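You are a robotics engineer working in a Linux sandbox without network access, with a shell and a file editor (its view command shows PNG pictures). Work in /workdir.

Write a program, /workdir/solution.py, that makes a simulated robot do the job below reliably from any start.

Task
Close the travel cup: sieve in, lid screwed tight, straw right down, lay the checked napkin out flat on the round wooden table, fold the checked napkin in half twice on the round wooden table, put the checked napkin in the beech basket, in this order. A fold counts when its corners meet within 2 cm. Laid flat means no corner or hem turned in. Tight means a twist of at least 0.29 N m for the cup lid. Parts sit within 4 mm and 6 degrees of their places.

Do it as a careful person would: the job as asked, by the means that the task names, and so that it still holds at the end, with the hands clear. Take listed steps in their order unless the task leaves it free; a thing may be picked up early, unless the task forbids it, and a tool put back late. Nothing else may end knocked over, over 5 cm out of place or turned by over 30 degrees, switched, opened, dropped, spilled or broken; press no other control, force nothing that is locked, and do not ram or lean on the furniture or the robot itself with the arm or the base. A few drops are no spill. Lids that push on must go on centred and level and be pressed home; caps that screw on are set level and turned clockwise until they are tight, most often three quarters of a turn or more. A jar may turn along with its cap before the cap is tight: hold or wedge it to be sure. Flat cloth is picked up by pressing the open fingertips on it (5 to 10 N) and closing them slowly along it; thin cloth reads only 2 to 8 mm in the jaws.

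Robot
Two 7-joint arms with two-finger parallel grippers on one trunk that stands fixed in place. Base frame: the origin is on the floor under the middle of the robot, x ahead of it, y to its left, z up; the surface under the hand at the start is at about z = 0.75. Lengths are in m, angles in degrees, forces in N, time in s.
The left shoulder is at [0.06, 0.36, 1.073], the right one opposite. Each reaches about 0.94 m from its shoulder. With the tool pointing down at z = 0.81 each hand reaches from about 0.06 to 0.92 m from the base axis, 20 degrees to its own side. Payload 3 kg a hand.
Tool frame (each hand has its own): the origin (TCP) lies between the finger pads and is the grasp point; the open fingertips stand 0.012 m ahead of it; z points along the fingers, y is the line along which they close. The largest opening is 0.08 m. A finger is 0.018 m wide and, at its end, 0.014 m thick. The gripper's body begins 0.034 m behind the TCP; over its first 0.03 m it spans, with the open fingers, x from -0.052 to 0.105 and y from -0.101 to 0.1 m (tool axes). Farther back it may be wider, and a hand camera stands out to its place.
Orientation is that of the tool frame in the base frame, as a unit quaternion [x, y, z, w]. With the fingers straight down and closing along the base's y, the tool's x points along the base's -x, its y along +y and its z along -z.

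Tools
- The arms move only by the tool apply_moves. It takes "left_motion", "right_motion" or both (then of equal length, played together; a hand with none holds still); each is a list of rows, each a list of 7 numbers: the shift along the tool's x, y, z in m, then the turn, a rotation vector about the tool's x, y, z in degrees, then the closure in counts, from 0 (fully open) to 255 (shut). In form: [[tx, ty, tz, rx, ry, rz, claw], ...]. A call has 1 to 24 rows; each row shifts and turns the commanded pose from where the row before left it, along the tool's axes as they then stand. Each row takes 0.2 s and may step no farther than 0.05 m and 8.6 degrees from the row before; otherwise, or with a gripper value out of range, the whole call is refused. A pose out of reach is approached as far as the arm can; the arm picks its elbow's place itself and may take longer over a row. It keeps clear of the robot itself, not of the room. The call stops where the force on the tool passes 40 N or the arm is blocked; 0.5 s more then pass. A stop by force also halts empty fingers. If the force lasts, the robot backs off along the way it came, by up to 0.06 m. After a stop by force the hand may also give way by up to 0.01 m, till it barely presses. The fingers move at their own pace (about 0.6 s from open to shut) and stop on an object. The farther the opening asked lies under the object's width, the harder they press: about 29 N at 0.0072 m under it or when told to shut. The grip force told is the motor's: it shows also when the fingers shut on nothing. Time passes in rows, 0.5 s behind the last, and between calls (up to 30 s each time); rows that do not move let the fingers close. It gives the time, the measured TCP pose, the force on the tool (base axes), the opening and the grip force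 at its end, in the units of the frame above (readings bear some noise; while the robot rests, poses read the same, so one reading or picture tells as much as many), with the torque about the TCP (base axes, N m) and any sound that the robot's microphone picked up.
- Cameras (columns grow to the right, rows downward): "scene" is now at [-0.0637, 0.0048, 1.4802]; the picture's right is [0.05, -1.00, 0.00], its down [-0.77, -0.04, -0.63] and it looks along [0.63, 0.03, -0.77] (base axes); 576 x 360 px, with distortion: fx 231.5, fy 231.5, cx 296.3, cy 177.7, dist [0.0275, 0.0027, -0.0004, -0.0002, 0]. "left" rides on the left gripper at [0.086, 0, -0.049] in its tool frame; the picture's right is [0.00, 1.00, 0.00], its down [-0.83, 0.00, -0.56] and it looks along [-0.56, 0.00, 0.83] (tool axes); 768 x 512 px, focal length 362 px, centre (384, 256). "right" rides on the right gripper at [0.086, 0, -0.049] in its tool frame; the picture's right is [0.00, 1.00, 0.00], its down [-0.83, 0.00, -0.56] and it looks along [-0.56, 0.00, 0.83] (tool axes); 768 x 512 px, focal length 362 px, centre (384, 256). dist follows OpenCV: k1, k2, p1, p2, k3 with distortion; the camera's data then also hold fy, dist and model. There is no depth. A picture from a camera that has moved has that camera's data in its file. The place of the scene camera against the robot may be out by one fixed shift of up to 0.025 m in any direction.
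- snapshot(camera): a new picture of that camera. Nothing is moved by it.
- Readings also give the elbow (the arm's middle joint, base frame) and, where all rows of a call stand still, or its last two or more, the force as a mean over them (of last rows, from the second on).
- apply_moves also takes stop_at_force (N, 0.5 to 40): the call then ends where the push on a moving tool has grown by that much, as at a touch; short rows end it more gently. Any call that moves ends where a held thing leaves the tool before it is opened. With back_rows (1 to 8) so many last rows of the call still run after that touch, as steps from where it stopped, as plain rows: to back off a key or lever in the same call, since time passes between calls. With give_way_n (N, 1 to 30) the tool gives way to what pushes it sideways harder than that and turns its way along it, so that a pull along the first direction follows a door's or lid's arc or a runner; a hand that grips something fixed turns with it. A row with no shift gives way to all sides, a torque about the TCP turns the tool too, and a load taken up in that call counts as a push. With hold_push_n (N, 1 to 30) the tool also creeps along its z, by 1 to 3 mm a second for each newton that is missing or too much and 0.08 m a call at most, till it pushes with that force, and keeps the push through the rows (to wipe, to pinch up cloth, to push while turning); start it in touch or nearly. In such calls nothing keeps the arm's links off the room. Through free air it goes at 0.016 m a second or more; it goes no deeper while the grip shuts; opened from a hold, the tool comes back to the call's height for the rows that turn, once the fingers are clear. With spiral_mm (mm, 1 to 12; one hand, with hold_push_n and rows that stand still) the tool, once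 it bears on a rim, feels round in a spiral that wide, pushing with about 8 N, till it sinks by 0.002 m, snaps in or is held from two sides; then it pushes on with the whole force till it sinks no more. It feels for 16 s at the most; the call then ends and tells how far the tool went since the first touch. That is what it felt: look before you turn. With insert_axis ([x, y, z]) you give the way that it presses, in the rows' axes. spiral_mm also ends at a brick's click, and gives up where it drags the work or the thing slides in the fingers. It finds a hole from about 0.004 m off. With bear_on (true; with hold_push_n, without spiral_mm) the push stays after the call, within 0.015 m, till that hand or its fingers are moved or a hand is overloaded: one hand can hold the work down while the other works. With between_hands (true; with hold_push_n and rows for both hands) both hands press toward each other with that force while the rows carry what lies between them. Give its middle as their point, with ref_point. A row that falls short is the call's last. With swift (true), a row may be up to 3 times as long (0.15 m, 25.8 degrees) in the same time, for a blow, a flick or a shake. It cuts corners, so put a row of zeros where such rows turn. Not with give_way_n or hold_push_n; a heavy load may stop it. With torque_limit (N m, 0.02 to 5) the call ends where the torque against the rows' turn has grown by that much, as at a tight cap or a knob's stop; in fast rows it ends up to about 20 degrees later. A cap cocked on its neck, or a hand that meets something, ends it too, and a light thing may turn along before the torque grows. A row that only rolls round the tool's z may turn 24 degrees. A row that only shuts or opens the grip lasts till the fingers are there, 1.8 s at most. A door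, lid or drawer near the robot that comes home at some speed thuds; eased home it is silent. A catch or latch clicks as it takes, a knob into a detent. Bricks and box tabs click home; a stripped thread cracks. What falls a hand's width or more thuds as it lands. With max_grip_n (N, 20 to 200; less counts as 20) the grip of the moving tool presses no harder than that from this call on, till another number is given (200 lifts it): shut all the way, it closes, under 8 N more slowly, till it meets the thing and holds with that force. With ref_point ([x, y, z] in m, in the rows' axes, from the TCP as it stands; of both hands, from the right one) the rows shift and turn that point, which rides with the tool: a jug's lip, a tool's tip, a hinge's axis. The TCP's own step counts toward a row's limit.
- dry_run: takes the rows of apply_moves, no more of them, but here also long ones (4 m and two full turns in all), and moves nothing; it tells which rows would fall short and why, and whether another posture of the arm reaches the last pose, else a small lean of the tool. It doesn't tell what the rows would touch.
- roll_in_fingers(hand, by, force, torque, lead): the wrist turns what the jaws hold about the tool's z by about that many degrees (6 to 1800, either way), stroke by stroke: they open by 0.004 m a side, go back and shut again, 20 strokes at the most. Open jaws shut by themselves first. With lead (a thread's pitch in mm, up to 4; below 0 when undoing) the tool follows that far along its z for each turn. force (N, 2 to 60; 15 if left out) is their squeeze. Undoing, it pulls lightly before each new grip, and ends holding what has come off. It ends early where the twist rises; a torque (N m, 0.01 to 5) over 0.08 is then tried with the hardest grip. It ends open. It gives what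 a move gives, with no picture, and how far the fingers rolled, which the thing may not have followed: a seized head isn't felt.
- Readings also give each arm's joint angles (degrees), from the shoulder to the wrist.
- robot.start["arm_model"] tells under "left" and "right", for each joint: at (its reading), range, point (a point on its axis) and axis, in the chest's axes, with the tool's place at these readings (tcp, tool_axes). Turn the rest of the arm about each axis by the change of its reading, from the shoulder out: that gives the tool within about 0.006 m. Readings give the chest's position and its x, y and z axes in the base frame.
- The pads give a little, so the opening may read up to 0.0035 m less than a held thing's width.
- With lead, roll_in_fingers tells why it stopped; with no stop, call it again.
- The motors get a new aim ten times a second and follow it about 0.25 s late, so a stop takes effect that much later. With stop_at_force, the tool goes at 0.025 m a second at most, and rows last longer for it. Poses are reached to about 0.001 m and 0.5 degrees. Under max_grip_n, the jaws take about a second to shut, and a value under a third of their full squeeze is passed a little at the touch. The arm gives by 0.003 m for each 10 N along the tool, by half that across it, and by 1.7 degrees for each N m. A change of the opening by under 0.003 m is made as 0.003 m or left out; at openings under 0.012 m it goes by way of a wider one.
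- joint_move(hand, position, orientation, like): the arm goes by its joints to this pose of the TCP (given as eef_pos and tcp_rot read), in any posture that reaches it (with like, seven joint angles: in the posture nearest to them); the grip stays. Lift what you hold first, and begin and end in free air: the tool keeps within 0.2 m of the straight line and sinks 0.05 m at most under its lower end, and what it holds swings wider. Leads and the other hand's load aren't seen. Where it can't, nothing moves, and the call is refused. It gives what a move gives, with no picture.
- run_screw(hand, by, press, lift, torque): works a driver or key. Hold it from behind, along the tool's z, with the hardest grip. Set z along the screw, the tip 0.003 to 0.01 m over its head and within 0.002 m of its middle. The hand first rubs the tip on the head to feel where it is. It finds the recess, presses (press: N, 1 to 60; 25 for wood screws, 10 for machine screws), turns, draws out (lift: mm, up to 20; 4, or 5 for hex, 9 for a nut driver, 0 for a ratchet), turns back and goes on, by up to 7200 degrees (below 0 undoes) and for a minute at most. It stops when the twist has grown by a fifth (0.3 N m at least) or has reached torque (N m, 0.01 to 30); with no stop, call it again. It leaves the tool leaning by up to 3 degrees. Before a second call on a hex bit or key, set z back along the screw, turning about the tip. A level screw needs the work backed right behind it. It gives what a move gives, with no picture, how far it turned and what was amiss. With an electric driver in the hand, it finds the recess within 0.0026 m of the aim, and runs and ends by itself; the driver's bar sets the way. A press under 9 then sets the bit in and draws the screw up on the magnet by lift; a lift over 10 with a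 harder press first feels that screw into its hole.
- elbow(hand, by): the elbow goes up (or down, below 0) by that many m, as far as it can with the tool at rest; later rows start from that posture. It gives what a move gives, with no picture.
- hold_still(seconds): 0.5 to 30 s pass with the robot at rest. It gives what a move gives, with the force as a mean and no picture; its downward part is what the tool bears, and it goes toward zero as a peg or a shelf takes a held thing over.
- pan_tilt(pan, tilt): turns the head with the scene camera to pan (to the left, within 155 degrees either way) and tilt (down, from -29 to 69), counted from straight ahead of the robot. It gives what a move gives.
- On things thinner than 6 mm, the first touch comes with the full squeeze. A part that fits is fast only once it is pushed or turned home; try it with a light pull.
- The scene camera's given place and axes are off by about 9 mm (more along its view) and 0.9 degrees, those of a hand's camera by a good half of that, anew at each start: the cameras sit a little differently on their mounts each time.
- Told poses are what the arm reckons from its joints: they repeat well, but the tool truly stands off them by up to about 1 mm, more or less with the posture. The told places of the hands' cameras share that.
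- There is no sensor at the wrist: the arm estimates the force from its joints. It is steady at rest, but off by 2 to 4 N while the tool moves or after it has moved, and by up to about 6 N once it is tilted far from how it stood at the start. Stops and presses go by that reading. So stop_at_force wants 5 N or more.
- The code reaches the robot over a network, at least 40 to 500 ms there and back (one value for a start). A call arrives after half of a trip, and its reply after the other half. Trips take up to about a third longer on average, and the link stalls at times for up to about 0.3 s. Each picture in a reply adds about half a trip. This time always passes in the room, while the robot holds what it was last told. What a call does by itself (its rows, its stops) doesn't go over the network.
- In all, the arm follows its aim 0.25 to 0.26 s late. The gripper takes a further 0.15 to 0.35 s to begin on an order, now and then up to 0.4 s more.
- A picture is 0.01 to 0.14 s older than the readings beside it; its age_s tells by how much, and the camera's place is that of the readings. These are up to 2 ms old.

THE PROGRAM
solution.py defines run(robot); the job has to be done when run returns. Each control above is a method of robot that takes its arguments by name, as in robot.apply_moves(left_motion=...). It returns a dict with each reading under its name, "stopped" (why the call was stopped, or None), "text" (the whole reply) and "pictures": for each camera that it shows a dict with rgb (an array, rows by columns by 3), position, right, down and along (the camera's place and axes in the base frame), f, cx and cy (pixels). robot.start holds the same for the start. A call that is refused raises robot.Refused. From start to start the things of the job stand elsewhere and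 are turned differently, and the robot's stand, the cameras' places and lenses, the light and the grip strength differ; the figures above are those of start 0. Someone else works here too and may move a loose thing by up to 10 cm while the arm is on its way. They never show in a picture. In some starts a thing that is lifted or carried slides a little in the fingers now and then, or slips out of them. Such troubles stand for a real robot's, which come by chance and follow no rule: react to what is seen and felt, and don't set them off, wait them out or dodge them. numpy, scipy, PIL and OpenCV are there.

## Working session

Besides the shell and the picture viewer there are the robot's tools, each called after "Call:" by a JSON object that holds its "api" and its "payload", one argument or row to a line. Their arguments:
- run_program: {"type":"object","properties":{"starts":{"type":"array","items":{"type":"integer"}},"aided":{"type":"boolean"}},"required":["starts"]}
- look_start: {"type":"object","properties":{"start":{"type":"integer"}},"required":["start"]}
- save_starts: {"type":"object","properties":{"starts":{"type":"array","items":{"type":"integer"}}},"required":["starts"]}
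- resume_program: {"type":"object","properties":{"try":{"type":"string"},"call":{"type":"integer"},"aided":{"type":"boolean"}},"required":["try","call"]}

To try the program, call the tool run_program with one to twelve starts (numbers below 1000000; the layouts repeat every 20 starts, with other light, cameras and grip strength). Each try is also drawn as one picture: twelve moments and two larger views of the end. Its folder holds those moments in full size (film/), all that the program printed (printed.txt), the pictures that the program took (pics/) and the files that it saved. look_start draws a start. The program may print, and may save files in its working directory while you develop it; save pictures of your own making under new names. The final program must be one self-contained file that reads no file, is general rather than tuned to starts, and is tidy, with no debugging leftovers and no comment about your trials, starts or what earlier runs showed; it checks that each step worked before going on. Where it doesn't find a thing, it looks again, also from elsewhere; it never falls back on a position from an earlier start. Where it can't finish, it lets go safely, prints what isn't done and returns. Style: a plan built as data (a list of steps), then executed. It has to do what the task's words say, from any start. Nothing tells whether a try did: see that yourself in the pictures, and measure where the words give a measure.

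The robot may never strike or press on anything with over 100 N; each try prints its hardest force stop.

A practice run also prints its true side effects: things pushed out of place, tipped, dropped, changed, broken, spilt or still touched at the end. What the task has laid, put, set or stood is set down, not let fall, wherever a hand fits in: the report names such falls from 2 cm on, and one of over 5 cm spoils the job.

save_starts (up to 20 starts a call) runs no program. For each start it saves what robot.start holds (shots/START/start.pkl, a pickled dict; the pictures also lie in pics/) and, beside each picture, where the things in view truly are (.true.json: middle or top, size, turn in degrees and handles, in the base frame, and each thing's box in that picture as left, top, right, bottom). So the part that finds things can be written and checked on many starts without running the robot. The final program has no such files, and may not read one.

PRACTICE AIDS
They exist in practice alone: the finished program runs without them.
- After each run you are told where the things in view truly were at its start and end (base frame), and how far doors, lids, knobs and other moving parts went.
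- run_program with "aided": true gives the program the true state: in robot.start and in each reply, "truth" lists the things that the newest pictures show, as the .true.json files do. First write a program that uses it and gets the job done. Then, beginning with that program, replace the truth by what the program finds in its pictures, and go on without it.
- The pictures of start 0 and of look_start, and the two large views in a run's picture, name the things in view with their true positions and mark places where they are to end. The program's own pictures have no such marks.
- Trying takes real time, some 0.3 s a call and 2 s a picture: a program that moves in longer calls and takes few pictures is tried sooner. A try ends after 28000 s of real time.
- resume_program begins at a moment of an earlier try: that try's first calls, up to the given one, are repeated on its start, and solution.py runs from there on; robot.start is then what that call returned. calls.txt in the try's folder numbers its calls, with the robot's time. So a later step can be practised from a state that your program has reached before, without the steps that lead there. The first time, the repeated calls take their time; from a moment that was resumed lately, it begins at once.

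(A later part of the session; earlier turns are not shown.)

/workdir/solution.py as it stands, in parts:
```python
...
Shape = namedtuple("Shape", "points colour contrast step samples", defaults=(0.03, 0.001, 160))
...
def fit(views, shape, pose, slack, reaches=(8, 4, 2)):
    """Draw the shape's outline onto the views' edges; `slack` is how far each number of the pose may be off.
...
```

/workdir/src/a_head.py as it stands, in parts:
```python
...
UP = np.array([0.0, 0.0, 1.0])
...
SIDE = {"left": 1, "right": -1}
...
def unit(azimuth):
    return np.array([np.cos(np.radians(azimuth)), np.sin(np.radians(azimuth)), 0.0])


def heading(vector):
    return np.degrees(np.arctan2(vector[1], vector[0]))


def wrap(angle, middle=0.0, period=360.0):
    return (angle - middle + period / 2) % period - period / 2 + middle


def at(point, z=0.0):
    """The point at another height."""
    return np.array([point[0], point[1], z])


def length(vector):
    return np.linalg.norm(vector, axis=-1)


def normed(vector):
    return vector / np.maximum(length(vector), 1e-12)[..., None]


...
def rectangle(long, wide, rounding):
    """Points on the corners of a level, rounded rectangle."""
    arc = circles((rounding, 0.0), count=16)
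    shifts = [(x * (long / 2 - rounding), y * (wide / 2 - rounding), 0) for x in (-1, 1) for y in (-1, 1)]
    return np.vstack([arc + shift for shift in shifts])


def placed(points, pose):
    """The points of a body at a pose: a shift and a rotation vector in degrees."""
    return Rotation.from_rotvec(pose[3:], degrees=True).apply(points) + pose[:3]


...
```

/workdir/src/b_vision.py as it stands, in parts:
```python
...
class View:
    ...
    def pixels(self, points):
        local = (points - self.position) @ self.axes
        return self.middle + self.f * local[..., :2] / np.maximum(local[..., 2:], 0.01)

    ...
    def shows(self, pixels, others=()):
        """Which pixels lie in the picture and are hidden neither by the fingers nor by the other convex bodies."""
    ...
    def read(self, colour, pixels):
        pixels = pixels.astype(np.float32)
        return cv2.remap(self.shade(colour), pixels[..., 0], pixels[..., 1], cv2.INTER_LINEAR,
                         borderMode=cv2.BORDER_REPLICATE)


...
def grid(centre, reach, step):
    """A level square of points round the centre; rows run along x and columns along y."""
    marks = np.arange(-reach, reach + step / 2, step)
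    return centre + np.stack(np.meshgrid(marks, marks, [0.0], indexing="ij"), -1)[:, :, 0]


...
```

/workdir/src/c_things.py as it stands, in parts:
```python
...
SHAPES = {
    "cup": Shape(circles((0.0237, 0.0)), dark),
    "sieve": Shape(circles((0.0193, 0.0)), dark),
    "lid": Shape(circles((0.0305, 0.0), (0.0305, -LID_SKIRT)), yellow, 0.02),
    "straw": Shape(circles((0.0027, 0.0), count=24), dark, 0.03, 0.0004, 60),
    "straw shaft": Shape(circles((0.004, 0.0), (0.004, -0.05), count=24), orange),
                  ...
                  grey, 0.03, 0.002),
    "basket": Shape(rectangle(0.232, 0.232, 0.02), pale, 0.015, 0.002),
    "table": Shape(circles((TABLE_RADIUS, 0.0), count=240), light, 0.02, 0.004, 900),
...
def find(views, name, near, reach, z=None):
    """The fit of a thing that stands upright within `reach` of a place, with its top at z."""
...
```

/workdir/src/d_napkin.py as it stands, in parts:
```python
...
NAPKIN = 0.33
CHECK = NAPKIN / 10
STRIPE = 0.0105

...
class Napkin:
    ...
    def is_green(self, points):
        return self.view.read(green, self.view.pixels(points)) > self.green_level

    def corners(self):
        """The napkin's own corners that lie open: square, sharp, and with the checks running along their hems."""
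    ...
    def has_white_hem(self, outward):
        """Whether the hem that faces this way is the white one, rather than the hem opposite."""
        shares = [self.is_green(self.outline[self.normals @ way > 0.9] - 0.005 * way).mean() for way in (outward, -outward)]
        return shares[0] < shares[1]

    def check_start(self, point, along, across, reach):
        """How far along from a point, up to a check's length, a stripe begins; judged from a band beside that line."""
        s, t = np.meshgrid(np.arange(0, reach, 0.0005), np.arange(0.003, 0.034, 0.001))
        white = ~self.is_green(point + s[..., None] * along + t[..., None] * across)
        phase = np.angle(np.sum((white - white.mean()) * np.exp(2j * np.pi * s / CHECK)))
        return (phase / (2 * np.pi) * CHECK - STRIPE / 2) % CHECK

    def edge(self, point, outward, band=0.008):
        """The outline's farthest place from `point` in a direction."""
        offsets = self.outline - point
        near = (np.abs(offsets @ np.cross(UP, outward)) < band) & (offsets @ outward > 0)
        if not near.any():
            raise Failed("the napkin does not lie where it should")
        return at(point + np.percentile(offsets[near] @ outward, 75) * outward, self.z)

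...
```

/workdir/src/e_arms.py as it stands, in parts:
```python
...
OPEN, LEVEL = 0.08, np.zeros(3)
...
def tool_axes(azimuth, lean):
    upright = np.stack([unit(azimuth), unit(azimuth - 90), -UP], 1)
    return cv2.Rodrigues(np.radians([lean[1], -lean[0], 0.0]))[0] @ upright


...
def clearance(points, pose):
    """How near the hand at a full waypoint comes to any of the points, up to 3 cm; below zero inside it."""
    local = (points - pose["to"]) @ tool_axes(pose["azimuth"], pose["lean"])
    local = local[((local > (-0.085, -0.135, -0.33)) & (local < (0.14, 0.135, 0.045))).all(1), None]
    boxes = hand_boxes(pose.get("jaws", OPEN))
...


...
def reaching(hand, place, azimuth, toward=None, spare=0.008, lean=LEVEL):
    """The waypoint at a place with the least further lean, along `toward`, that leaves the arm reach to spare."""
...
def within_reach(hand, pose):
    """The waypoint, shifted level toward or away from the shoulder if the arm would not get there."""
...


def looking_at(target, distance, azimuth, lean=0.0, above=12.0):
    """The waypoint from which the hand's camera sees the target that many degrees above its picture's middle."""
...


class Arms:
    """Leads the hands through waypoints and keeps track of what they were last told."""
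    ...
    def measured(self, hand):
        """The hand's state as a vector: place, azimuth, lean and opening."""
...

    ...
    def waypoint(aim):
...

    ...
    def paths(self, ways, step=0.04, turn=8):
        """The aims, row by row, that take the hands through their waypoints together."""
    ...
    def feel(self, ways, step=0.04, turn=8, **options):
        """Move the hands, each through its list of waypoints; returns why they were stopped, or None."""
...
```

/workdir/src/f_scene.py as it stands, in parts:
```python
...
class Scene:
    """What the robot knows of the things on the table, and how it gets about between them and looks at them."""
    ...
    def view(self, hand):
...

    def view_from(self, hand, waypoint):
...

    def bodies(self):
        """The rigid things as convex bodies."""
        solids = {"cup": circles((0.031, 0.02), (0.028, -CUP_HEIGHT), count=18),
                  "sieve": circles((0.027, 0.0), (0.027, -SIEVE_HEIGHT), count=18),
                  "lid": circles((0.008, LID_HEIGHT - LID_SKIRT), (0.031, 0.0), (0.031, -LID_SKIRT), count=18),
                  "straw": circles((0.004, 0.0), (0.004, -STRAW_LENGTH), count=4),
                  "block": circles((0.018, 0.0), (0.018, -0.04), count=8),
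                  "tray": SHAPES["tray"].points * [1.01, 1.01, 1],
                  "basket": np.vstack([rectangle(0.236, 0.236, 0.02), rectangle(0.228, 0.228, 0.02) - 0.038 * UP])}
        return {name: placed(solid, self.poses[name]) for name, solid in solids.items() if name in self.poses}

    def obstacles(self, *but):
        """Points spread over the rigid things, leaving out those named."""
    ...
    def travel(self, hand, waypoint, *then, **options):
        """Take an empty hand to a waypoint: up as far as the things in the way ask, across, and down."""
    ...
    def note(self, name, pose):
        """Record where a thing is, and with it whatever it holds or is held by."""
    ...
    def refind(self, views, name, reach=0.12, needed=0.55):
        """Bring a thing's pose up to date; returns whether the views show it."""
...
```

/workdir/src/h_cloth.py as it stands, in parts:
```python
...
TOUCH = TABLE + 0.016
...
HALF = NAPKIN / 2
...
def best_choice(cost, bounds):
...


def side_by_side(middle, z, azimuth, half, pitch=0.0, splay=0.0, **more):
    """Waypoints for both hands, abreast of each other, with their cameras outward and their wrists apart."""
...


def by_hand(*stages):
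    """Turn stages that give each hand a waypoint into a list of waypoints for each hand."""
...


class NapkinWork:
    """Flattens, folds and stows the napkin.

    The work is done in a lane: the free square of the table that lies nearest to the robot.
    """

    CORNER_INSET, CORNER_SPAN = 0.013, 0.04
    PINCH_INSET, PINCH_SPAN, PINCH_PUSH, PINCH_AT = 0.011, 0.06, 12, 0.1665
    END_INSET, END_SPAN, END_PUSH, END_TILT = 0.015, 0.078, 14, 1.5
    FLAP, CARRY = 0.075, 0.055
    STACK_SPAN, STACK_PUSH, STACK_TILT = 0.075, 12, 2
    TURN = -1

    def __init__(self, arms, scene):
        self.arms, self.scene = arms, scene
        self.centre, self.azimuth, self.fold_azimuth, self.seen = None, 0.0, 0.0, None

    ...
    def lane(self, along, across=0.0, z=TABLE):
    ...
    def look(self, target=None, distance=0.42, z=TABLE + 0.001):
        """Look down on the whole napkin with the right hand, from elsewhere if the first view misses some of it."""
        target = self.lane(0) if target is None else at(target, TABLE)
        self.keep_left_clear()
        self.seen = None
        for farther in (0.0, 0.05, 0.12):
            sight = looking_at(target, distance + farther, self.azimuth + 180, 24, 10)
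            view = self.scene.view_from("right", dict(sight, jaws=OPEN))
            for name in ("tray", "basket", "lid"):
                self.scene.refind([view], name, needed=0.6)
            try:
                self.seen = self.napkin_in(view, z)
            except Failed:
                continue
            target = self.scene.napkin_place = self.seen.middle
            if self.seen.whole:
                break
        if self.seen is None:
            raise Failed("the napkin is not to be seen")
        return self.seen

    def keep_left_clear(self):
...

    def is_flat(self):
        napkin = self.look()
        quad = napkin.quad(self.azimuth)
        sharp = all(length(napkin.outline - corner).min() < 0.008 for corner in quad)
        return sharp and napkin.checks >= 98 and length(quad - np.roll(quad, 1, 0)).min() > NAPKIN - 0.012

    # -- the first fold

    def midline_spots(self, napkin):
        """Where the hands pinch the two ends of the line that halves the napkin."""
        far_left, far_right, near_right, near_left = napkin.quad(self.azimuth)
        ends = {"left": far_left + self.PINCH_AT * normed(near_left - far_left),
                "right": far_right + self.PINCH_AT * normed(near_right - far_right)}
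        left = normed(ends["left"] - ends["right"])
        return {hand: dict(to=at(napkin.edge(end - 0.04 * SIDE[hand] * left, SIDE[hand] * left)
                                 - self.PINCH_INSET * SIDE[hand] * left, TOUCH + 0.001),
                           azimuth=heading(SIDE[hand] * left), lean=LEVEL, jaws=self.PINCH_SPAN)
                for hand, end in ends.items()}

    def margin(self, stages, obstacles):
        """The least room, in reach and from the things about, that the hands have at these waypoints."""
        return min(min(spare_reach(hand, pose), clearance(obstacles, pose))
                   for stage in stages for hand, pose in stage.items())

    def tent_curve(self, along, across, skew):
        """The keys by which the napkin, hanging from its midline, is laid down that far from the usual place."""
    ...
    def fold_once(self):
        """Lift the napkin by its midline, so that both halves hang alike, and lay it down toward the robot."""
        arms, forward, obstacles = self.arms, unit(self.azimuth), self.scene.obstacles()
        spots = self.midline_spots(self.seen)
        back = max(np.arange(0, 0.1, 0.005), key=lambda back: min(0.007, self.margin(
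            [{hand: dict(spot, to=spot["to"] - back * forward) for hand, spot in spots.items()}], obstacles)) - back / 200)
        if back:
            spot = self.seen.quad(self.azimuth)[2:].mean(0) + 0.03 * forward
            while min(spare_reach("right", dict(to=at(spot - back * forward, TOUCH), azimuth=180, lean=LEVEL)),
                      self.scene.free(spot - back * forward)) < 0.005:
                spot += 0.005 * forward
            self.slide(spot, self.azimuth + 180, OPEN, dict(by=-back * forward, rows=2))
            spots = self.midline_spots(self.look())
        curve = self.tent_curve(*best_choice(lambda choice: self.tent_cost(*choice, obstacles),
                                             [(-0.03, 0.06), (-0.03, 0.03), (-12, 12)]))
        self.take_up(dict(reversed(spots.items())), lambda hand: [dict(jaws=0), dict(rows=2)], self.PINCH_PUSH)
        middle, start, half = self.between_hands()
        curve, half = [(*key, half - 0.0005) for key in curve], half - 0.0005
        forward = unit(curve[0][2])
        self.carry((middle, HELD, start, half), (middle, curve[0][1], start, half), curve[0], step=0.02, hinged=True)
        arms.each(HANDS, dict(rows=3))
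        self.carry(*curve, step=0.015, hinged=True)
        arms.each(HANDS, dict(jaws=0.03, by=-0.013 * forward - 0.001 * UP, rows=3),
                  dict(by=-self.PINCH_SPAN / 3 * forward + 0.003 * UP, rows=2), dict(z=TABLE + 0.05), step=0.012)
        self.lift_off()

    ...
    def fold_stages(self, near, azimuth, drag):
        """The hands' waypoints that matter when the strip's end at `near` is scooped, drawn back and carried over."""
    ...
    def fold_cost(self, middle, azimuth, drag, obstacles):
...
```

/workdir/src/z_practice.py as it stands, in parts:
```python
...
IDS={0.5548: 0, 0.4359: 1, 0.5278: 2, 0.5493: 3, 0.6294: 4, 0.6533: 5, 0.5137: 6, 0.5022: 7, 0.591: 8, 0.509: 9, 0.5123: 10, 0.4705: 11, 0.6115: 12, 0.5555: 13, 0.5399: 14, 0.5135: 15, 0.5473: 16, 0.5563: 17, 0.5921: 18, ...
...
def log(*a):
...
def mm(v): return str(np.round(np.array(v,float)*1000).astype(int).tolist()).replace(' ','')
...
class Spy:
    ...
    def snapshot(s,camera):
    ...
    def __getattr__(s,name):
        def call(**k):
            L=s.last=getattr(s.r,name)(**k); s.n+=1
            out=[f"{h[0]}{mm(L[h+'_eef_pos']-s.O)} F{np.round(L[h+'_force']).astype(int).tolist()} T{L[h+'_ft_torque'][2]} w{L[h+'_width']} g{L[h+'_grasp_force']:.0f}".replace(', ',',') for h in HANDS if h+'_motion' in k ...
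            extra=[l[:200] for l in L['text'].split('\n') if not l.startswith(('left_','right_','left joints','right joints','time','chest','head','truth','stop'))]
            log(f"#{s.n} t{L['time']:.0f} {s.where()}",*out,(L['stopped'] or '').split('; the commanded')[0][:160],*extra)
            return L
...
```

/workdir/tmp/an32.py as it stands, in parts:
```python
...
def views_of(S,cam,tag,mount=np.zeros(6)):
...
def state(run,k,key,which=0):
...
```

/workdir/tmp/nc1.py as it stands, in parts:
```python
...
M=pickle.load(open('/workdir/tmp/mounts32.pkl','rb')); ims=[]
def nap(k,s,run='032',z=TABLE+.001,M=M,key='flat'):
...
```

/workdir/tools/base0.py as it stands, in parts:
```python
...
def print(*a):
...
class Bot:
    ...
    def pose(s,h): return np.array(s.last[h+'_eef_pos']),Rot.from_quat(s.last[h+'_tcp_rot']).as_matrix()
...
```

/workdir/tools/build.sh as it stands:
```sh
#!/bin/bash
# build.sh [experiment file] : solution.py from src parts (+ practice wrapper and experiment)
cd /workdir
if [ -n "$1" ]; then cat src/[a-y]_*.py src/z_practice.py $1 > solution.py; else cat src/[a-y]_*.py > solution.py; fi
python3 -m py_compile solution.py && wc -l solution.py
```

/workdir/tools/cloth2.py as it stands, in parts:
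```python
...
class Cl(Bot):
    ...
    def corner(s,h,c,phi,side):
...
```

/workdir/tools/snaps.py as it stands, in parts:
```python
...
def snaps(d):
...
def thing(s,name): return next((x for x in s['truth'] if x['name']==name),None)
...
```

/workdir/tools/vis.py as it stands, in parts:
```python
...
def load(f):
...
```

```bash
cd /workdir; python3 - <<'E'
p='/workdir/src/d_napkin.py'; s=open(p).read()
s=s.replace("STRIPE = 0.0105","STRIPE = 0.0112")
s=s.replace('''    def check_start(self, point, along, across, reach):
        """How far along from a point, up to a check's length, a stripe begins; judged from a band beside that line."""
        s, t = np.meshgrid(np.arange(0, reach, 0.0005), np.arange(0.003, 0.034, 0.001))
        white = ~self.is_green(point + s[..., None] * along + t[..., None] * across)
        phase = np.angle(np.sum((white - white.mean()) * np.exp(2j * np.pi * s / CHECK)))
        return (phase / (2 * np.pi) * CHECK - STRIPE / 2) % CHECK
''','''    def seam(self, point, along, across, from_white, middle=0.0):
        """How far along from a point, near `middle`, the pattern starts anew as at a white hem or as at a green one."""
        s, t = np.meshgrid(np.arange(middle - CHECK, middle + CHECK, 0.0005), np.arange(0.003, 0.034, 0.001))
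        white = ~self.is_green(point + s[..., None] * along + t[..., None] * across)
        stripe = np.angle(np.sum(white * np.exp(2j * np.pi * s / CHECK))) / (2 * np.pi) * CHECK
        return wrap(stripe + (-0.5 if from_white else 0.5) * STRIPE, middle, CHECK)
''')
open(p,'w').write(s)
p='/workdir/src/h_cloth.py'; s=open(p).read()
a=s.index("    def is_flat(self):"); b=s.index("    def margin(self")
s=s[:a]+'''    def is_flat(self):
        napkin = self.look()
        tips = np.array([corner.tip for corner in napkin.corners() if corner.doubt < 0.6]).reshape(-1, 3)
        quad = napkin.quad(self.azimuth)
        sharp = all(length(tips - corner).min(initial=1) < 0.015 for corner in quad)
        return sharp and napkin.checks >= 98 and length(quad - np.roll(quad, 1, 0)).min() > NAPKIN - 0.015

    # -- the first fold

    def midline_spots(self, napkin):
        """Where the hands pinch the two ends of the line that halves the napkin."""
        far_left, far_right, near_right, near_left = napkin.quad(self.azimuth)
        left, back = normed(far_left + near_left - far_right - near_right), normed(near_left - far_left)
        self.white = {"far": napkin.has_white_hem(-back), "left": napkin.has_white_hem(left)}
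        ends = {}
        for hand, far, near in (("left", far_left, near_left), ("right", far_right, near_right)):
            outward, along = SIDE[hand] * left, normed(near - far)
            end = napkin.edge((far + near) / 2 - 0.04 * outward, outward)
            ends[hand] = end + napkin.seam(end, along, -outward, self.white["far"]) * along
        left = normed(ends["left"] - ends["right"])
        return {hand: dict(to=at(end - self.PINCH_INSET * SIDE[hand] * left, TOUCH + 0.001),
                           azimuth=heading(SIDE[hand] * left), lean=LEVEL, jaws=self.PINCH_SPAN)
                for hand, end in ends.items()}

'''+s[b:]
s=s.replace("PINCH_INSET, PINCH_SPAN, PINCH_PUSH, PINCH_AT = 0.011, 0.06, 12, 0.1665","PINCH_INSET, PINCH_SPAN, PINCH_PUSH = 0.011, 0.06, 12")
s=s.replace("key=lambda back: min(0.007, self.margin(","key=lambda back: min(0.005, self.margin(").replace("obstacles)) - back / 200)","obstacles)) - back / 30)")
s=s.replace("self.centre, self.azimuth, self.fold_azimuth, self.seen = None, 0.0, 0.0, None","self.centre, self.azimuth, self.fold_azimuth, self.seen, self.white = None, 0.0, 0.0, None, {}")
open(p,'w').write(s)
E
cat > tmp/ml2.py <<'E'
import sys; sys.path.insert(0,"/workdir/tmp")
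from nc1 import *
for k in K21:
    for s in snaps(f'/workdir/runs/032_start{k}'):
        if not s['tag'].startswith('look<is_flat'): continue
        n,T=nap(k,s); sc=Scene(None); sc.__dict__.update(state('032',k,'once')['scene']); w=NapkinWork(None,sc); w.__dict__.update(state('032',k,'once')['napkin'])
        sp=w.midline_spots(n); ob=sc.obstacles(); fw=unit(w.azimuth)
        print(k,round(w.azimuth,1),w.white,mm(sp['left']['to'][:2]-(T[0]+T[3])[:2]/2),mm(sp['right']['to'][:2]-(T[1]+T[2])[:2]/2),[[round(1000*f(h,dict(x,to=x['to']-b*fw)),1) for h,x in sp.items() for f in(spare_reach,lambda h,p:clearance(ob,p))] for b in(0,.01,.02,.04)])
E
python3 tmp/ml2.py | sed 's/np.float64//g;s/np.True_/T/g;s/[()]//g'
```

```text
0 -0.1 {'far': T, 'left': T} [-1.3,-11.4] [-0.5,11.6] [[39.0, 6.3, 224.1, -6.0], [45.5, 11.2, 214.9, -6.0], [51.9, 11.4, 205.6, -6.0], [64.4, 11.9, 187.3, -6.2]]
1 0.1 {'far': T, 'left': T} [-2.2,-8.5] [-3.3,12.4] [[77.7, 5.6, 251.0, 5.6], [85.1, 7.1, 241.3, 5.6], [92.5, 7.3, 231.6, 5.6], [107.0, 7.6, 212.3, 5.6]]
2 -0.0 {'far': T, 'left': T} [-0.6,-9.9] [-0.9,13.8] [[41.2, 6.8, 224.4, 5.5], [47.6, 11.0, 215.2, 5.5], [54.0, 11.0, 205.9, 5.5], [66.5, 11.5, 187.6, 5.6]]
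3 -0.0 {'far': T, 'left': T} [-1.9,-9.9] [-1.2,13.5] [[40.3, 1.8, 225.3, 7.8], [46.8, 9.4, 216.1, 7.8], [53.2, 9.7, 206.8, 7.9], [65.8, 10.1, 188.4, 8.0]]
6 -0.1 {'far': T, 'left': T} [-1.7,-9.7] [0.6,14.1] [[41.0, -7.2, 232.8, 13.0], [47.6, 1.2, 223.5, 13.0], [54.1, 2.5, 214.2, 13.0], [66.9, 2.5, 195.7, 13.0]]
10 -0.0 {'far': T, 'left': T} [-0.7,-10.4] [0.5,11.2] [[180.6, 8.4, 108.6, 4.9], [186.9, 9.0, 99.2, 4.9], [193.1, 9.0, 89.9, 4.9], [205.2, 10.0, 71.3, 4.9]]
14 0.0 {'far': T, 'left': T} [-1.1,-9.9] [0.8,11.9] [[48.8, 4.5, 217.4, 7.4], [55.2, 4.7, 208.2, 7.4], [61.5, 4.8, 199.0, 7.4], [73.9, 5.2, 180.7, 7.8]]
15 -0.1 {'far': T, 'left': T} [-0.9,-9.9] [0.8,12.1] [[-18.9, 7.1, 196.5, 7.8], [-11.8, 7.3, 206.0, 7.9], [-4.8, 7.5, 215.4, 7.9], [9.0, 7.9, 234.3, 8.6]]
```

```bash
cd /workdir; cat > tmp/ml3.py <<'E'
import sys; sys.path.insert(0,"/workdir/tmp")
from nc1 import *
for k in K21:
    for s in snaps(f'/workdir/runs/032_start{k}'):
        if not s['tag'].startswith('look<is_flat'): continue
        P=state('032',k,'once')['scene']['poses']; out=[]
        for a,b in(('basket','beech basket'),('tray','cup tray')):
            t=thing(s,b); out+=[a,mm(P[a][:2]-t['centre'][:2]),round(P[a][5],1),mm(np.array(t['centre'][:2])-org(k)[:2])]
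        n,T=nap(k,s); print(k,*out,mm(T[:,:2]-org(k)[:2],0),mm(state('032',k,'once')['napkin']['centre'][:2]-org(k)[:2]))
E
python3 tmp/ml3.py
```

```text
0 basket [-0.4,9.8] -0.2 [651.0,-656.0] tray [0.2,-0.2] -0.1 [656.0,-101.0] [[726,-202],[715,-532],[386,-533],[393,-205]] [549.4,-366.8]
1 basket [-1.2,0.3] -0.1 [651.0,-656.0] tray [-0.7,1.8] -0.1 [656.0,-101.0] [[725,-201],[716,-531],[391,-532],[391,-206]] [547.1,-365.1]
2 basket [-0.5,0.6] -0.0 [651.0,-656.0] tray [-0.1,1.2] -0.0 [656.0,-101.0] [[725,-200],[716,-531],[388,-534],[393,-204]] [547.7,-364.8]
3 basket [-0.3,-1.0] 0.1 [651.0,-656.0] tray [-0.4,0.9] 0.1 [656.0,-101.0] [[728,-201],[718,-531],[389,-532],[395,-203]] [550.7,-363.6]
6 basket [0.7,-0.4] 0.1 [651.0,-656.0] tray [0.3,1.3] 0.5 [656.0,-101.0] [[735,-191],[728,-522],[396,-528],[403,-198]] [552.2,-363.8]
10 basket [0.3,-0.4] -0.1 [651.0,-656.0] tray [0.3,-0.6] 0.1 [656.0,-101.0] [[725,-200],[716,-531],[386,-532],[392,-203]] [549.0,-365.9]
14 basket [0.7,-0.3] 0.0 [651.0,-656.0] tray [0.5,1.5] 0.2 [656.0,-101.0] [[717,-200],[708,-529],[378,-531],[383,-200]] [547.8,-364.6]
15 basket [-0.1,-1.4] 0.0 [651.0,-656.0] tray [0.7,1.5] -0.1 [656.0,-101.0] [[713,-200],[705,-529],[373,-532],[382,-204]] [548.0,-365.3]
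```

```bash
cd /workdir; cat > tmp/ml4.py <<'E'
import sys; sys.path.insert(0,"/workdir/tmp")
from nc1 import *
import time
for k in K21:
    out=[]; P=state('032',k,'flat')['scene']['poses']
    for s in snaps(f'/workdir/runs/032_start{k}'):
        if not s['tag'].startswith(('look','stow','is_stowed')): continue
        v=mk(s,M[k,'right']); t=time.time()
        for a,c in(('basket',(.651,-.656,.788)),('tray',(.656,-.101,.761))):
            c=np.array(c)+org(k); f=find([v],a,c,.12,c[2]); e=f.pose[:2]-c[:2]
            if f.support[0]>=.55 and (length(e)>.0025 or abs(f.pose[5])>1): out.append(f"{s['call']}{s['tag'][5:12]} {a[0]} {mm(e)} {f.pose[5]:.1f} s{f.support[0]:.2f}")
            elif f.support[0]<.55: out.append(f"({a[0]}{f.support[0]:.1f})")
    print(k,*out,round(time.time()-t,1))
E
python3 tmp/ml4.py; cat src/b_vision.py | sed -n '/^Shape/,$p'
```

```text
0 168flatten b [-0.2,11.7] -0.1 s0.67 175flatten b [-0.4,-2.8] -0.0 s0.75 198flatten b [-0.1,11.7] -0.1 s0.67 205is_flat b [-0.6,-2.8] -0.1 s0.76 212fold_on b [-0.6,-3.2] -0.0 s0.73 214fold_on b [-1.7,-2.8] 0.2 s0.74 0.6
1 195is_fold b [-239.7,248.0] -1.4 s0.62 229is_fold b [-2.8,20.6] 0.1 s1.00 (t0.3) (t0.3) (t0.2) 0.6
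2 (b0.4) 0.6
3 (b0.4) 0.6
4 146flatten b [1.5,12.7] -0.1 s0.67 153flatten b [1.3,12.2] -0.1 s0.67 0.6
5 0.6
6 0.6
8 0.6
9 72flatten b [-1.4,-3.3] 0.1 s0.77 79flatten b [-1.7,-4.6] 0.0 s0.62 0.6
10 173flatten b [0.4,-2.8] 0.1 s0.70 180flatten b [0.4,-2.7] 0.0 s0.72 203flatten b [0.3,-2.6] 0.0 s0.72 205flatten b [0.7,-2.6] -0.0 s0.73 212is_flat b [0.4,-3.0] 0.0 s0.71 219fold_on b [0.7,-2.5] 0.0 s0.71 221fold_on b [-0.6,-2.6] 0.2 s0.68 235is_fold b [-214.2,252.8] -1.2 s0.62 244fold_tw b [0.7,-2.7] 0.1 s0.74 0.6
14 0.6
15 229is_fold b [-235.5,246.7] -0.6 s0.61 259is_fold b [-0.5,26.6] -0.1 s0.89 (t0.4) (t0.1) (t0.0) 0.6
Shape = namedtuple("Shape", "points colour contrast step samples", defaults=(0.03, 0.001, 160))
Fit = namedtuple("Fit", "pose support")


def match(views, shape, centre, reach, turns=(0,)):
    """The pose near `centre`, at its height, where the shape's outline agrees best with the views' edges."""
    ground = grid(centre, reach + length(shape.points[:, :2]).max(), shape.step)
    slopes, cover = 0, 0.7
    for view in views:
        pixels = view.pixels(ground)
        shown = view.shows(pixels)
        slopes, cover = slopes + shown * edge_slopes(view.read(shape.colour, pixels), shape.contrast), cover + shown
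    outlines = [placed(shape.points, [0, 0, 0, 0, 0, turn])[:, :2] / shape.step for turn in turns]
    index, cell = best_outline(slopes / cover, outlines)
    return np.r_[ground[cell], 0, 0, turns[index]]


def outline_edges(view, shape, pose, reach):
    """Body points on the shape's outline in a view, their normals, the edges found there and their strength."""
    below = placed(shape.points, pose) - view.position
    body, outward = hull(shape.points, below[:, :2] / np.maximum(-below[:, 2:], 0.005), shape.samples)
    points = placed(body, pose)
    pixels = view.pixels(points)
    along = view.pixels(points + 1e-4 * outward @ [[0, 1, 0], [-1, 0, 0]]) - pixels
    normals = normed(along @ [[0, 1], [-1, 0]])
    offsets = np.arange(-reach - 1, reach + 1.1, 0.25)
    profile = view.read(shape.colour, pixels[:, None] + offsets[:, None] * normals[:, None])
    fall = ndimage.gaussian_filter1d(profile[:, :-8] - profile[:, 8:], 2, axis=1)
    peak = (fall * np.exp(-0.5 * (offsets[4:-4] / reach) ** 2)).argmax(1)
    strength = fall[np.arange(len(peak)), peak] / shape.contrast
    shown = view.shows(pixels)
    return body[shown], normals[shown], (pixels + offsets[4:-4][peak, None] * normals)[shown], strength[shown]


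def fit(views, shape, pose, slack, reaches=(8, 4, 2)):
    """Draw the shape's outline onto the views' edges; `slack` is how far each number of the pose may be off.

    The support is, for each view, the share of its visible outline that lies on a clear edge.
    """
    guess, slack = np.array(pose, float), np.array(slack, float)
    change = np.zeros(6)

    def misses(change, edges):
        return [((view.pixels(placed(body, guess + slack * change)) - found) * normals).sum(1)
                for view, (body, normals, found, _) in zip(views, edges)]

    for reach in reaches:
        edges = [outline_edges(view, shape, guess + slack * change, reach) for view in views]
        clear = np.concatenate([edge[3] > 1 for edge in edges])
        change = least_squares(lambda x: np.r_[np.concatenate(misses(x, edges))[clear] / reach * 4, x],
                               change, loss="cauchy", max_nfev=12).x
    support = [np.sum((np.abs(miss) < 1.2) & (edge[3] > 1)) / max(len(miss), 40)
               for miss, edge in zip(misses(change, edges), edges)]
    return Fit(guess + slack * change, np.array(support))
```

```bash
cd /workdir; sed -n '1,/^def calibrate/p' src/b_vision.py | grep -v '^$' | sed -n '1,75p'; cat > tmp/ml5.py <<'E'
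import sys; sys.path.insert(0,"/workdir/tmp")
from nc1 import *
ims=[]
for k in K21:
    S=snaps(f'/workdir/runs/032_start{k}'); V=views_of(S,'right','calib',M[k,'right']); out=[]
    for a,c in(('basket',(.651,-.656,.788)),('tray',(.656,-.101,.761)),('table',(.833,-.381,.75))):
        c=np.array(c)+org(k); f=find(V,a,np.array((.55,-.38,.75))+org(k),.5); out+=[a,mm(f.pose[:2]-c[:2]),round(f.pose[5],1),f.support.max().round(2)]
    print(k,*out)
    if k in(0,4,9,2):
        v=mk([s for s in S if s['tag'].startswith('look')][0],M[k,'right']); g=grid(np.array((.651,-.656,.788))+org(k),.15,.0008); px=v.pixels(g).astype(np.float32)
        im=cv2.remap(v.rgb,px[...,0],px[...,1],cv2.INTER_CUBIC)[:,:,::-1]; p=v.read(pale,px); p=np.clip((p-np.median(p))*1000+128,0,255).astype(np.uint8); ims.append(np.vstack([im,cv2.cvtColor(p,cv2.COLOR_GRAY2BGR)]))
cv2.imwrite('tmp/m.png',np.hstack(ims))
E
python3 tmp/ml5.py
```

```text
# ---------------------------------------------------------------- pictures
# The middles of the open fingers' pads in the tool's axes, and the right one's outline in pixel rows and columns.
PAD_PLACES = np.array([[-0.0005, -0.044, 0.0027], [-0.0005, 0.044, 0.0027]])
PAD_OUTLINE = np.array([[-46, -23], [-46, 20], [14, 53], [52, 23], [52, -10], [-3, -31], [-25, -32]])
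class View:
    """A picture with its camera.
    `mount` is the camera's shift and turn from where it is said to be; `fingers` are convex bodies in front of it.
    """
    def __init__(self, picture, mount=np.zeros(6), fingers=()):
        self.picture, self.fingers = picture, list(fingers)
        self.rgb = np.asarray(picture["rgb"])
        self.f, self.middle = picture["f"], np.array([picture["cx"], picture["cy"]]) - 0.5
        told = np.stack([picture["right"], picture["down"], picture["along"]], 1)
        self.position = picture["position"] + told @ mount[:3]
        self.axes = told @ Rotation.from_rotvec(mount[3:]).as_matrix()
        self.shades = {}
    def pixels(self, points):
        local = (points - self.position) @ self.axes
        return self.middle + self.f * local[..., :2] / np.maximum(local[..., 2:], 0.01)
    def rays(self, pixels):
        flat = (pixels - self.middle) / self.f
        return normed(np.concatenate([flat, np.ones_like(flat[..., :1])], -1) @ self.axes.T)
    def points(self, pixels, z):
        """Where the rays of these pixels pass the height z."""
        rays = self.rays(pixels)
        return self.position + rays * (z - self.position[2]) / np.minimum(rays[..., 2:], -0.01)
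    def shows(self, pixels, others=()):
        """Which pixels lie in the picture and are hidden neither by the fingers nor by the other convex bodies."""
        clear = np.zeros(self.rgb.shape[:2], np.uint8)
        clear[3:-3, 3:-3] = 1
        for body in self.fingers + list(others):
            if ((body - self.position) @ self.axes[:, 2] > 0.01).all():
                cv2.fillConvexPoly(clear, cv2.convexHull(self.pixels(body).astype(np.int32)), 0)
        columns, rows = np.moveaxis(np.clip(np.rint(pixels), 0, np.array(clear.shape[::-1]) - 1).astype(int), -1, 0)
        return clear[rows, columns] > 0
    def shade(self, colour):
        if colour not in self.shades:
            smooth = cv2.GaussianBlur(np.float32(self.rgb), (0, 0), 0.7)
            self.shades[colour] = colour(*np.moveaxis(smooth + 6, 2, 0))
        return self.shades[colour]
    def read(self, colour, pixels):
        pixels = pixels.astype(np.float32)
        return cv2.remap(self.shade(colour), pixels[..., 0], pixels[..., 1], cv2.INTER_LINEAR,
                         borderMode=cv2.BORDER_REPLICATE)
def dark(r, g, b):
    return -0.4 * np.log(r + g + b)
def light(r, g, b):
    return -dark(r, g, b)
def teal(r, g, b):
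    return (np.minimum(g, 1.1 * b) - r - np.abs(g - b)) / (r + g + b)
def yellow(r, g, b):
    return (2 * np.minimum(r, g) - b - np.maximum(r, g)) / (r + g + b)
def orange(r, g, b):
    return (np.min([r - g, g - 0.6 * b, 2.5 * r - 3.5 * g], 0) - b) / (r + g + b)
def grey(r, g, b):
    return (np.minimum(b, g) - np.maximum(r, g)) / (r + g + b)
def green(r, g, b):
    return (g - np.maximum(r, b)) / (r + g + b)
def pale(r, g, b):
    return (2 * g - r - b) / (r + g + b)
def grid(centre, reach, step):
    """A level square of points round the centre; rows run along x and columns along y."""
    marks = np.arange(-reach, reach + step / 2, step)
    return centre + np.stack(np.meshgrid(marks, marks, [0.0], indexing="ij"), -1)[:, :, 0]
def feature_tracks(views):
    """Features that several views share, as (view number, track number, pixel) arrays."""
    sift = cv2.SIFT_create(2500, contrastThreshold=0.008, edgeThreshold=20)
    pixels, looks = [], []
    for view in views:
        keys, described = sift.detectAndCompute(view.rgb.mean(2).astype(np.uint8), None)
        pixels.append(np.array([key.pt for key in keys]) - 0.25)
        looks.append(np.sqrt(described / described.sum(1, keepdims=True)))
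    first = np.cumsum([0] + [len(p) for p in pixels])
    links = []
    for i, j in itertools.combinations(range(len(views)), 2):
0 basket [-0.5,-1.3] -0.1 1.0 tray [-0.3,-0.7] -0.0 0.98 table [-0.5,-2.2] 0.0 0.99
1 basket [-0.8,1.1] 0.1 0.95 tray [-1.3,0.9] 0.1 0.98 table [-0.4,0.4] 0.0 0.98
2 basket [0.0,0.3] 0.0 0.78 tray [0.2,0.9] -0.0 0.98 table [-0.3,0.5] 0.0 0.96
3 basket [-0.4,-0.3] -0.0 0.85 tray [-0.6,-0.1] 0.0 0.98 table [-0.7,-0.5] 0.0 0.97
4 basket [1.2,-1.4] -0.1 0.78 tray [0.9,0.3] -0.0 0.99 table [1.1,0.7] 0.0 0.97
5 basket [0.5,-0.6] 0.1 1.0 tray [-0.8,-0.2] 0.0 0.99 table [-1.1,-0.6] 0.0 0.95
6 basket [0.5,0.4] 0.0 0.79 tray [-0.4,0.4] 0.0 0.99 table [-0.2,0.3] 0.0 1.0
8 basket [0.1,-0.3] -0.0 0.92 tray [0.3,0.4] -0.1 0.98 table [-0.3,0.1] 0.0 0.88
9 basket [-1.6,-2.4] -0.1 0.77 tray [-0.8,-0.9] -0.1 0.98 table [-2.4,-2.7] 0.0 0.91
10 basket [0.5,-1.6] -0.1 0.78 tray [0.3,-0.7] -0.0 0.98 table [-0.2,-1.2] 0.0 0.99
14 basket [1.0,0.6] 0.0 0.76 tray [0.3,-0.0] 0.0 0.98 table [0.8,0.2] 0.0 0.95
15 basket [0.2,0.8] -0.1 0.87 tray [0.5,0.2] -0.1 0.98 table [0.1,0.3] 0.0 0.91
```

View /workdir/tmp/m.png

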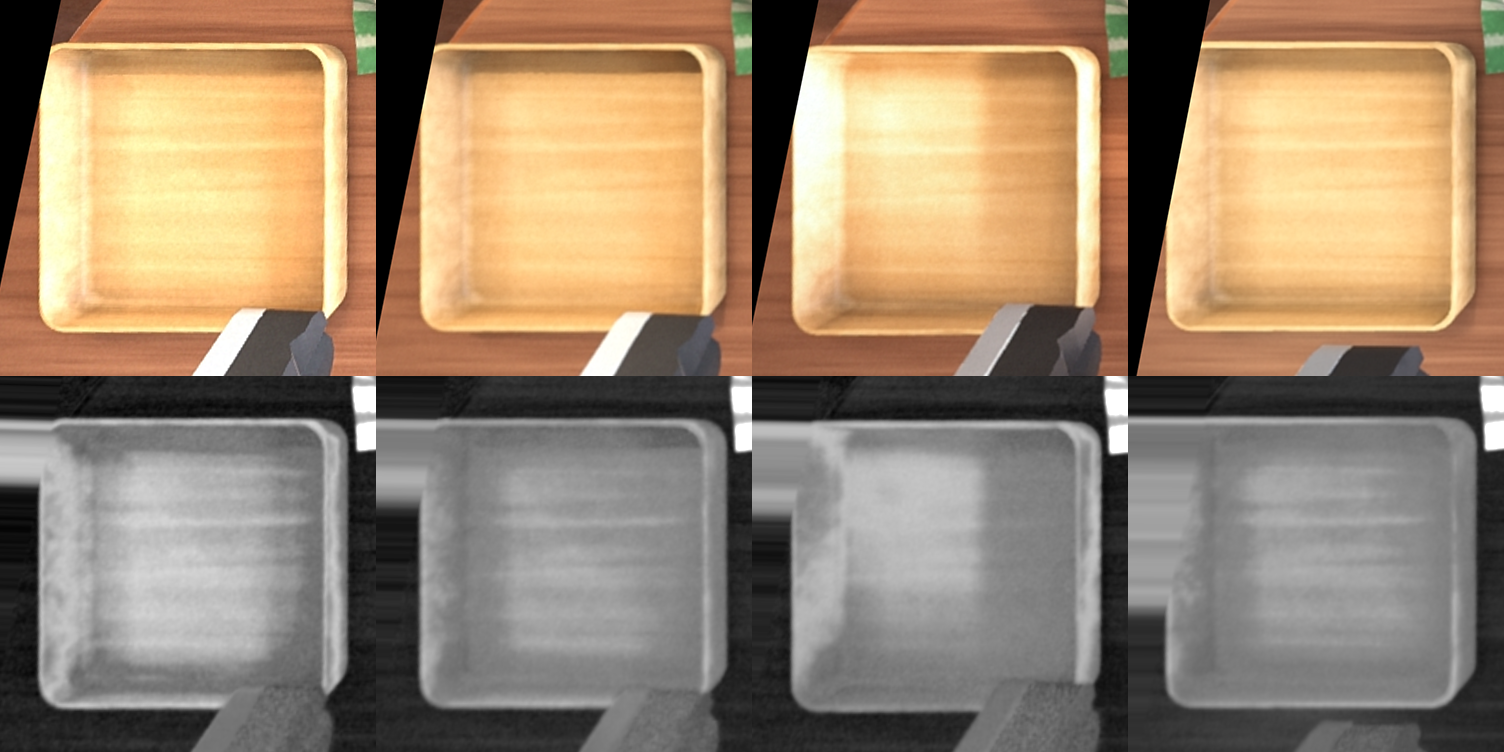

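```bash
cd /workdir; python3 - <<'E'
p='/workdir/src/c_things.py'; s=open(p).read()
s=s.replace('''"basket": Shape(rectangle(0.232, 0.232, 0.02), pale, 0.015, 0.002),''','''"basket": Shape(np.vstack([rectangle(0.232, 0.232, 0.02), rectangle(0.227, 0.227, 0.02) - 0.038 * UP]),
                    pale, 0.015, 0.002),''')
open(p,'w').write(s)
p='/workdir/src/f_scene.py'; s=open(p).read()
s=s.replace('''"basket": np.vstack([rectangle(0.236, 0.236, 0.02), rectangle(0.228, 0.228, 0.02) - 0.038 * UP])}''','''"basket": SHAPES["basket"].points * [1.015, 1.015, 1]}''')
s+='''
    def watch(self, view, name):
        """Look for a thing anew if the view shows its place and it no longer stands there."""
        pose, shape = self.poses[name], SHAPES[name]
        if view.shows(view.pixels(placed(shape.points, pose))).mean() > 0.6:
            if fit([view], shape, pose, [0.001, 0.001, 0, 0, 0, 0.3], (3, 2)).support[0] < 0.4:
                self.refind([view], name, needed=0.6)
'''
open(p,'w').write(s)
p='/workdir/src/h_cloth.py'; s=open(p).read()
s=s.replace("self.scene.refind([view], name, needed=0.6)","self.scene.watch(view, name)")
open(p,'w').write(s)
p='/workdir/src/z_practice.py'; s=open(p).read()
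s=s.replace("""g{L[h+'_grasp_force']:.0f}".replace""","""g{L[h+'_grasp_force']:.0f} q{np.round(L[h+'_joint angles']).astype(int).tolist()}".replace""")
open(p,'w').write(s)
E
python3 - <<'E'
import pickle; st=pickle.load(open('/workdir/shots/0/start.pkl','rb')); print([k for k in st])
E
cat > tmp/ml6.py <<'E'
import sys; sys.path.insert(0,"/workdir/tmp")
from nc1 import *
for k in K21:
    out=[]; S=snaps(f'/workdir/runs/032_start{k}'); V=views_of(S,'right','calib',M[k,'right']); P={a:find(V,a,np.array((.55,-.38,.75))+org(k),.5) for a in('basket','tray')}
    out=[mm(P['basket'].pose[:2]-org(k)[:2]-(.651,-.656)),P['basket'].support.max().round(2)]
    for s in S:
        if not s['tag'].startswith(('look','stow','is_stowed')): continue
        v=mk(s,M[k,'right'])
        for a in P:
            pose,shape=P[a].pose,SHAPES[a]
            if v.shows(v.pixels(placed(shape.points,pose))).mean()>.6: out.append(a[0]+'%.1f'%fit([v],shape,pose,[.001,.001,0,0,0,.3],(3,2)).support[0])
            if s['tag'].startswith('stow') and a=='basket': f=find([v],a,pose[:3],.12); out.append('STOW'+mm(f.pose[:2]-org(k)[:2]-(.651,-.656)))
    print(k,*out)
E
python3 tmp/ml6.py
```

```text
['stopped', 'text', 'time', 'left_eef_pos', 'left_tcp_rot', 'left_force', 'left_ft_torque', 'left_width', 'left_grasp_force', 'left_joint angles', 'left_elbow', 'right_eef_pos', 'right_tcp_rot', 'right_force', 'right_ft_torque', 'right_width', 'right_grasp_force', 'right_joint angles', 'right_elbow', 'chest position', 'chest axes', 'head pan, tilt', 'pictures', 'arm_model']
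0 [-0.5,-1.6] 1.0 b1.0 t0.8 b1.0 t0.8 b1.0 t0.8 b1.0 t0.8 b1.0 t0.9 b1.0 t1.0
1 [-0.8,0.4] 0.97 b1.0 t0.8 b1.0 t0.8 b1.0 t0.8 b1.0 t1.0 b1.0 t0.8 b1.0 t0.8 b1.0 t1.0 t0.6 b1.0 t0.8 b1.0 t1.0 t0.6 b1.0 STOW[-1.0,1.1] b1.0 b1.0
2 [-0.0,-0.2] 0.94 b1.0 t0.8 b1.0 t0.8 b1.0 t0.8 b1.0 t0.8 b1.0 t0.8 b1.0 t1.0 b1.0 t0.8 b1.0 t1.0
3 [-0.3,-0.3] 0.98 b1.0 t0.9 b1.0 t0.9 b1.0 t0.9 b1.0 t1.0 b1.0 t0.9 b1.0 t0.9 b1.0 t1.0 t0.7 b1.0 t0.9 b1.0 t1.0
4 [1.3,-2.0] 0.92 b1.0 t0.8 b1.0 t0.8
5 [0.3,-1.1] 1.0 b1.0 t0.9 b1.0 t0.9
6 [0.6,-0.0] 0.98 b1.0 t0.9 b1.0 t0.9 b1.0 t0.8 b1.0 t0.8 b1.0 t0.9 b1.0 t1.0 b1.0 t1.0 b1.0 t1.0
8 [0.2,-0.7] 0.98 b1.0 t0.7 b1.0 t0.7
9 [-1.6,-2.8] 0.89 b1.0 t0.9 b0.9 t0.9
10 [0.5,-2.0] 0.96 b1.0 t0.9 b1.0 t0.9 b1.0 t0.9 b1.0 t1.0 b1.0 t0.9 b1.0 t0.9 b1.0 t1.0 t0.7 b1.0 t0.9
14 [1.0,0.1] 0.99 b1.0 t0.8 b1.0 t0.8 b1.0 t0.8 b1.0 t1.0 b1.0 t0.8 b1.0 t0.8 b1.0 t1.0
15 [0.2,0.2] 1.0 b1.0 t0.8 b1.0 t0.8 b1.0 t0.8 b1.0 t1.0 b1.0 t0.8 b1.0 t0.8 b1.0 t1.0 b1.0 t0.8 t0.9 b1.0 STOW[-0.1,0.7] b1.0 b1.0
```

```bash
cd /workdir; cat > tmp/x33.py <<'E'
def run(robot):
    sid=IDS.get(robot.start['left_eef_pos'][0],0); spy=Spy(robot,sid); arms=Arms(spy); sc=Scene(arms); O=spy.O; n=NapkinWork(arms,sc)
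    for k,p in dict(table=(.833,-.381,.75),tray=(.656,-.101,.761),basket=(.651,-.656,.788),cup=(.611,-.141,.874),sieve=(.708,-.143,.793),lid=(.611,-.054,.784),straw=(.711,-.056,.944)).items(): sc.note(k,np.r_[p+O,0,0,0])
    n.centre=np.array((.549,-.365,.75))+O
    def dry(tag,ways):
        P=arms.paths(ways,0.06,20); r=robot.dry_run(**{h+'_motion':list(map(arms.row,p,p[1:]))[:24] for h,p in P.items()})
        log('DRY',tag,len(next(iter(P.values())))-1,' '.join(l for l in r['text'].split('\n'))[:420])
    def jm(way,like):
        try:
            arms.state=spy.joint_move(hand='right',position=list(map(float,way['to'])),orientation=Rotation.from_matrix(tool_axes(way['azimuth'],way['lean'])).as_quat().tolist(),like=like); arms.aim['right']=arms.measured('right')
        except robot.Refused as e: log('REFUSED',str(e)[:200])
    try:
        ob=sc.obstacles(); ob=ob[length((ob-n.centre)[:,:2])<.3]; ob=ob[ob[:,2]<.91]
        c=best_choice(lambda c:n.fold_cost(n.lane(c[0],c[1]),c[2],c[3],ob),[(-0.04,0.06),(-0.09,0.09),(-12,12),(0,0.2)]); log('choice',np.round(c,3))
        az=c[2]; near=n.lane(c[0],c[1])-HALF*unit(az); St=n.fold_stages(near,az,c[3]); half=HALF/2-.013
        first=lambda z,sp:{h:dict(reaching(h,w['to'],w['azimuth'],None,.004,w['lean']),jaws=OPEN) for h,w in side_by_side(near+.036*unit(az),z,az,half,0,sp).items()}
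        n.keep_left_clear(); look=dict(looking_at(n.lane(0),.42,180,24,10),jaws=OPEN); sc.travel('right',within_reach('right',look))
        rest=arms.waypoint(arms.aim['left'])
        for like in(None,[-20,20,10,158,-30,8,-75],[-60,25,38,155,-70,15,-46],[-85,36,55,155,-85,30,-41]):
            log('LIKE',like)
            if like is None: sc.travel('right',first(.85,0)['right'])
            else: jm(first(.87,0)['right'],like); arms.feel({'right':[first(.85,0)['right']]})
            arms.feel({'left':[dict(first(.85,8)['left'],by=.06*unit(90))]})
            for sp in(0,4,8): dry(f'splay{sp}',by_hand(first(.85,sp),first(TOUCH,sp),*St[1:5]))
            arms.feel({'left':[dict(by=.12*unit(110)+.05*UP)]})
        arms.feel({'left':[rest]})
        for e,side,S in((45,-1,(.366,-.651)),(45,1,(.366,-.651)),(25,-1,(.34,-.60)),(25,1,(.34,-.60))):
            P=at(np.array(S)+O[:2],.76); log('T5',e,side)
            sc.travel('right',dict(to=P+.17*UP+.08*unit(e),azimuth=e+90*side,lean=LEVEL,jaws=OPEN))
            arms.feel({'right':[dict(to=P+.1*UP-.02*unit(e),lean=47*unit(e))]})
            dry('down',{'right':[dict(z=.735),dict(by=.04*unit(e)),dict(z=.785),dict(to=P+.25*UP+.08*unit(e),lean=LEVEL)]})
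            if e==45: spy.snapshot('right')
            arms.feel({'right':[dict(to=P+.2*UP+.08*unit(e),lean=LEVEL)]})
        sc.view_from('right',looking_at(np.array((.25,-.62,.74)),.36,200,0,5))
    except Exception: log(traceback.format_exc())
E
tools/build.sh tmp/x33.py
```

```text
1709 solution.py
```

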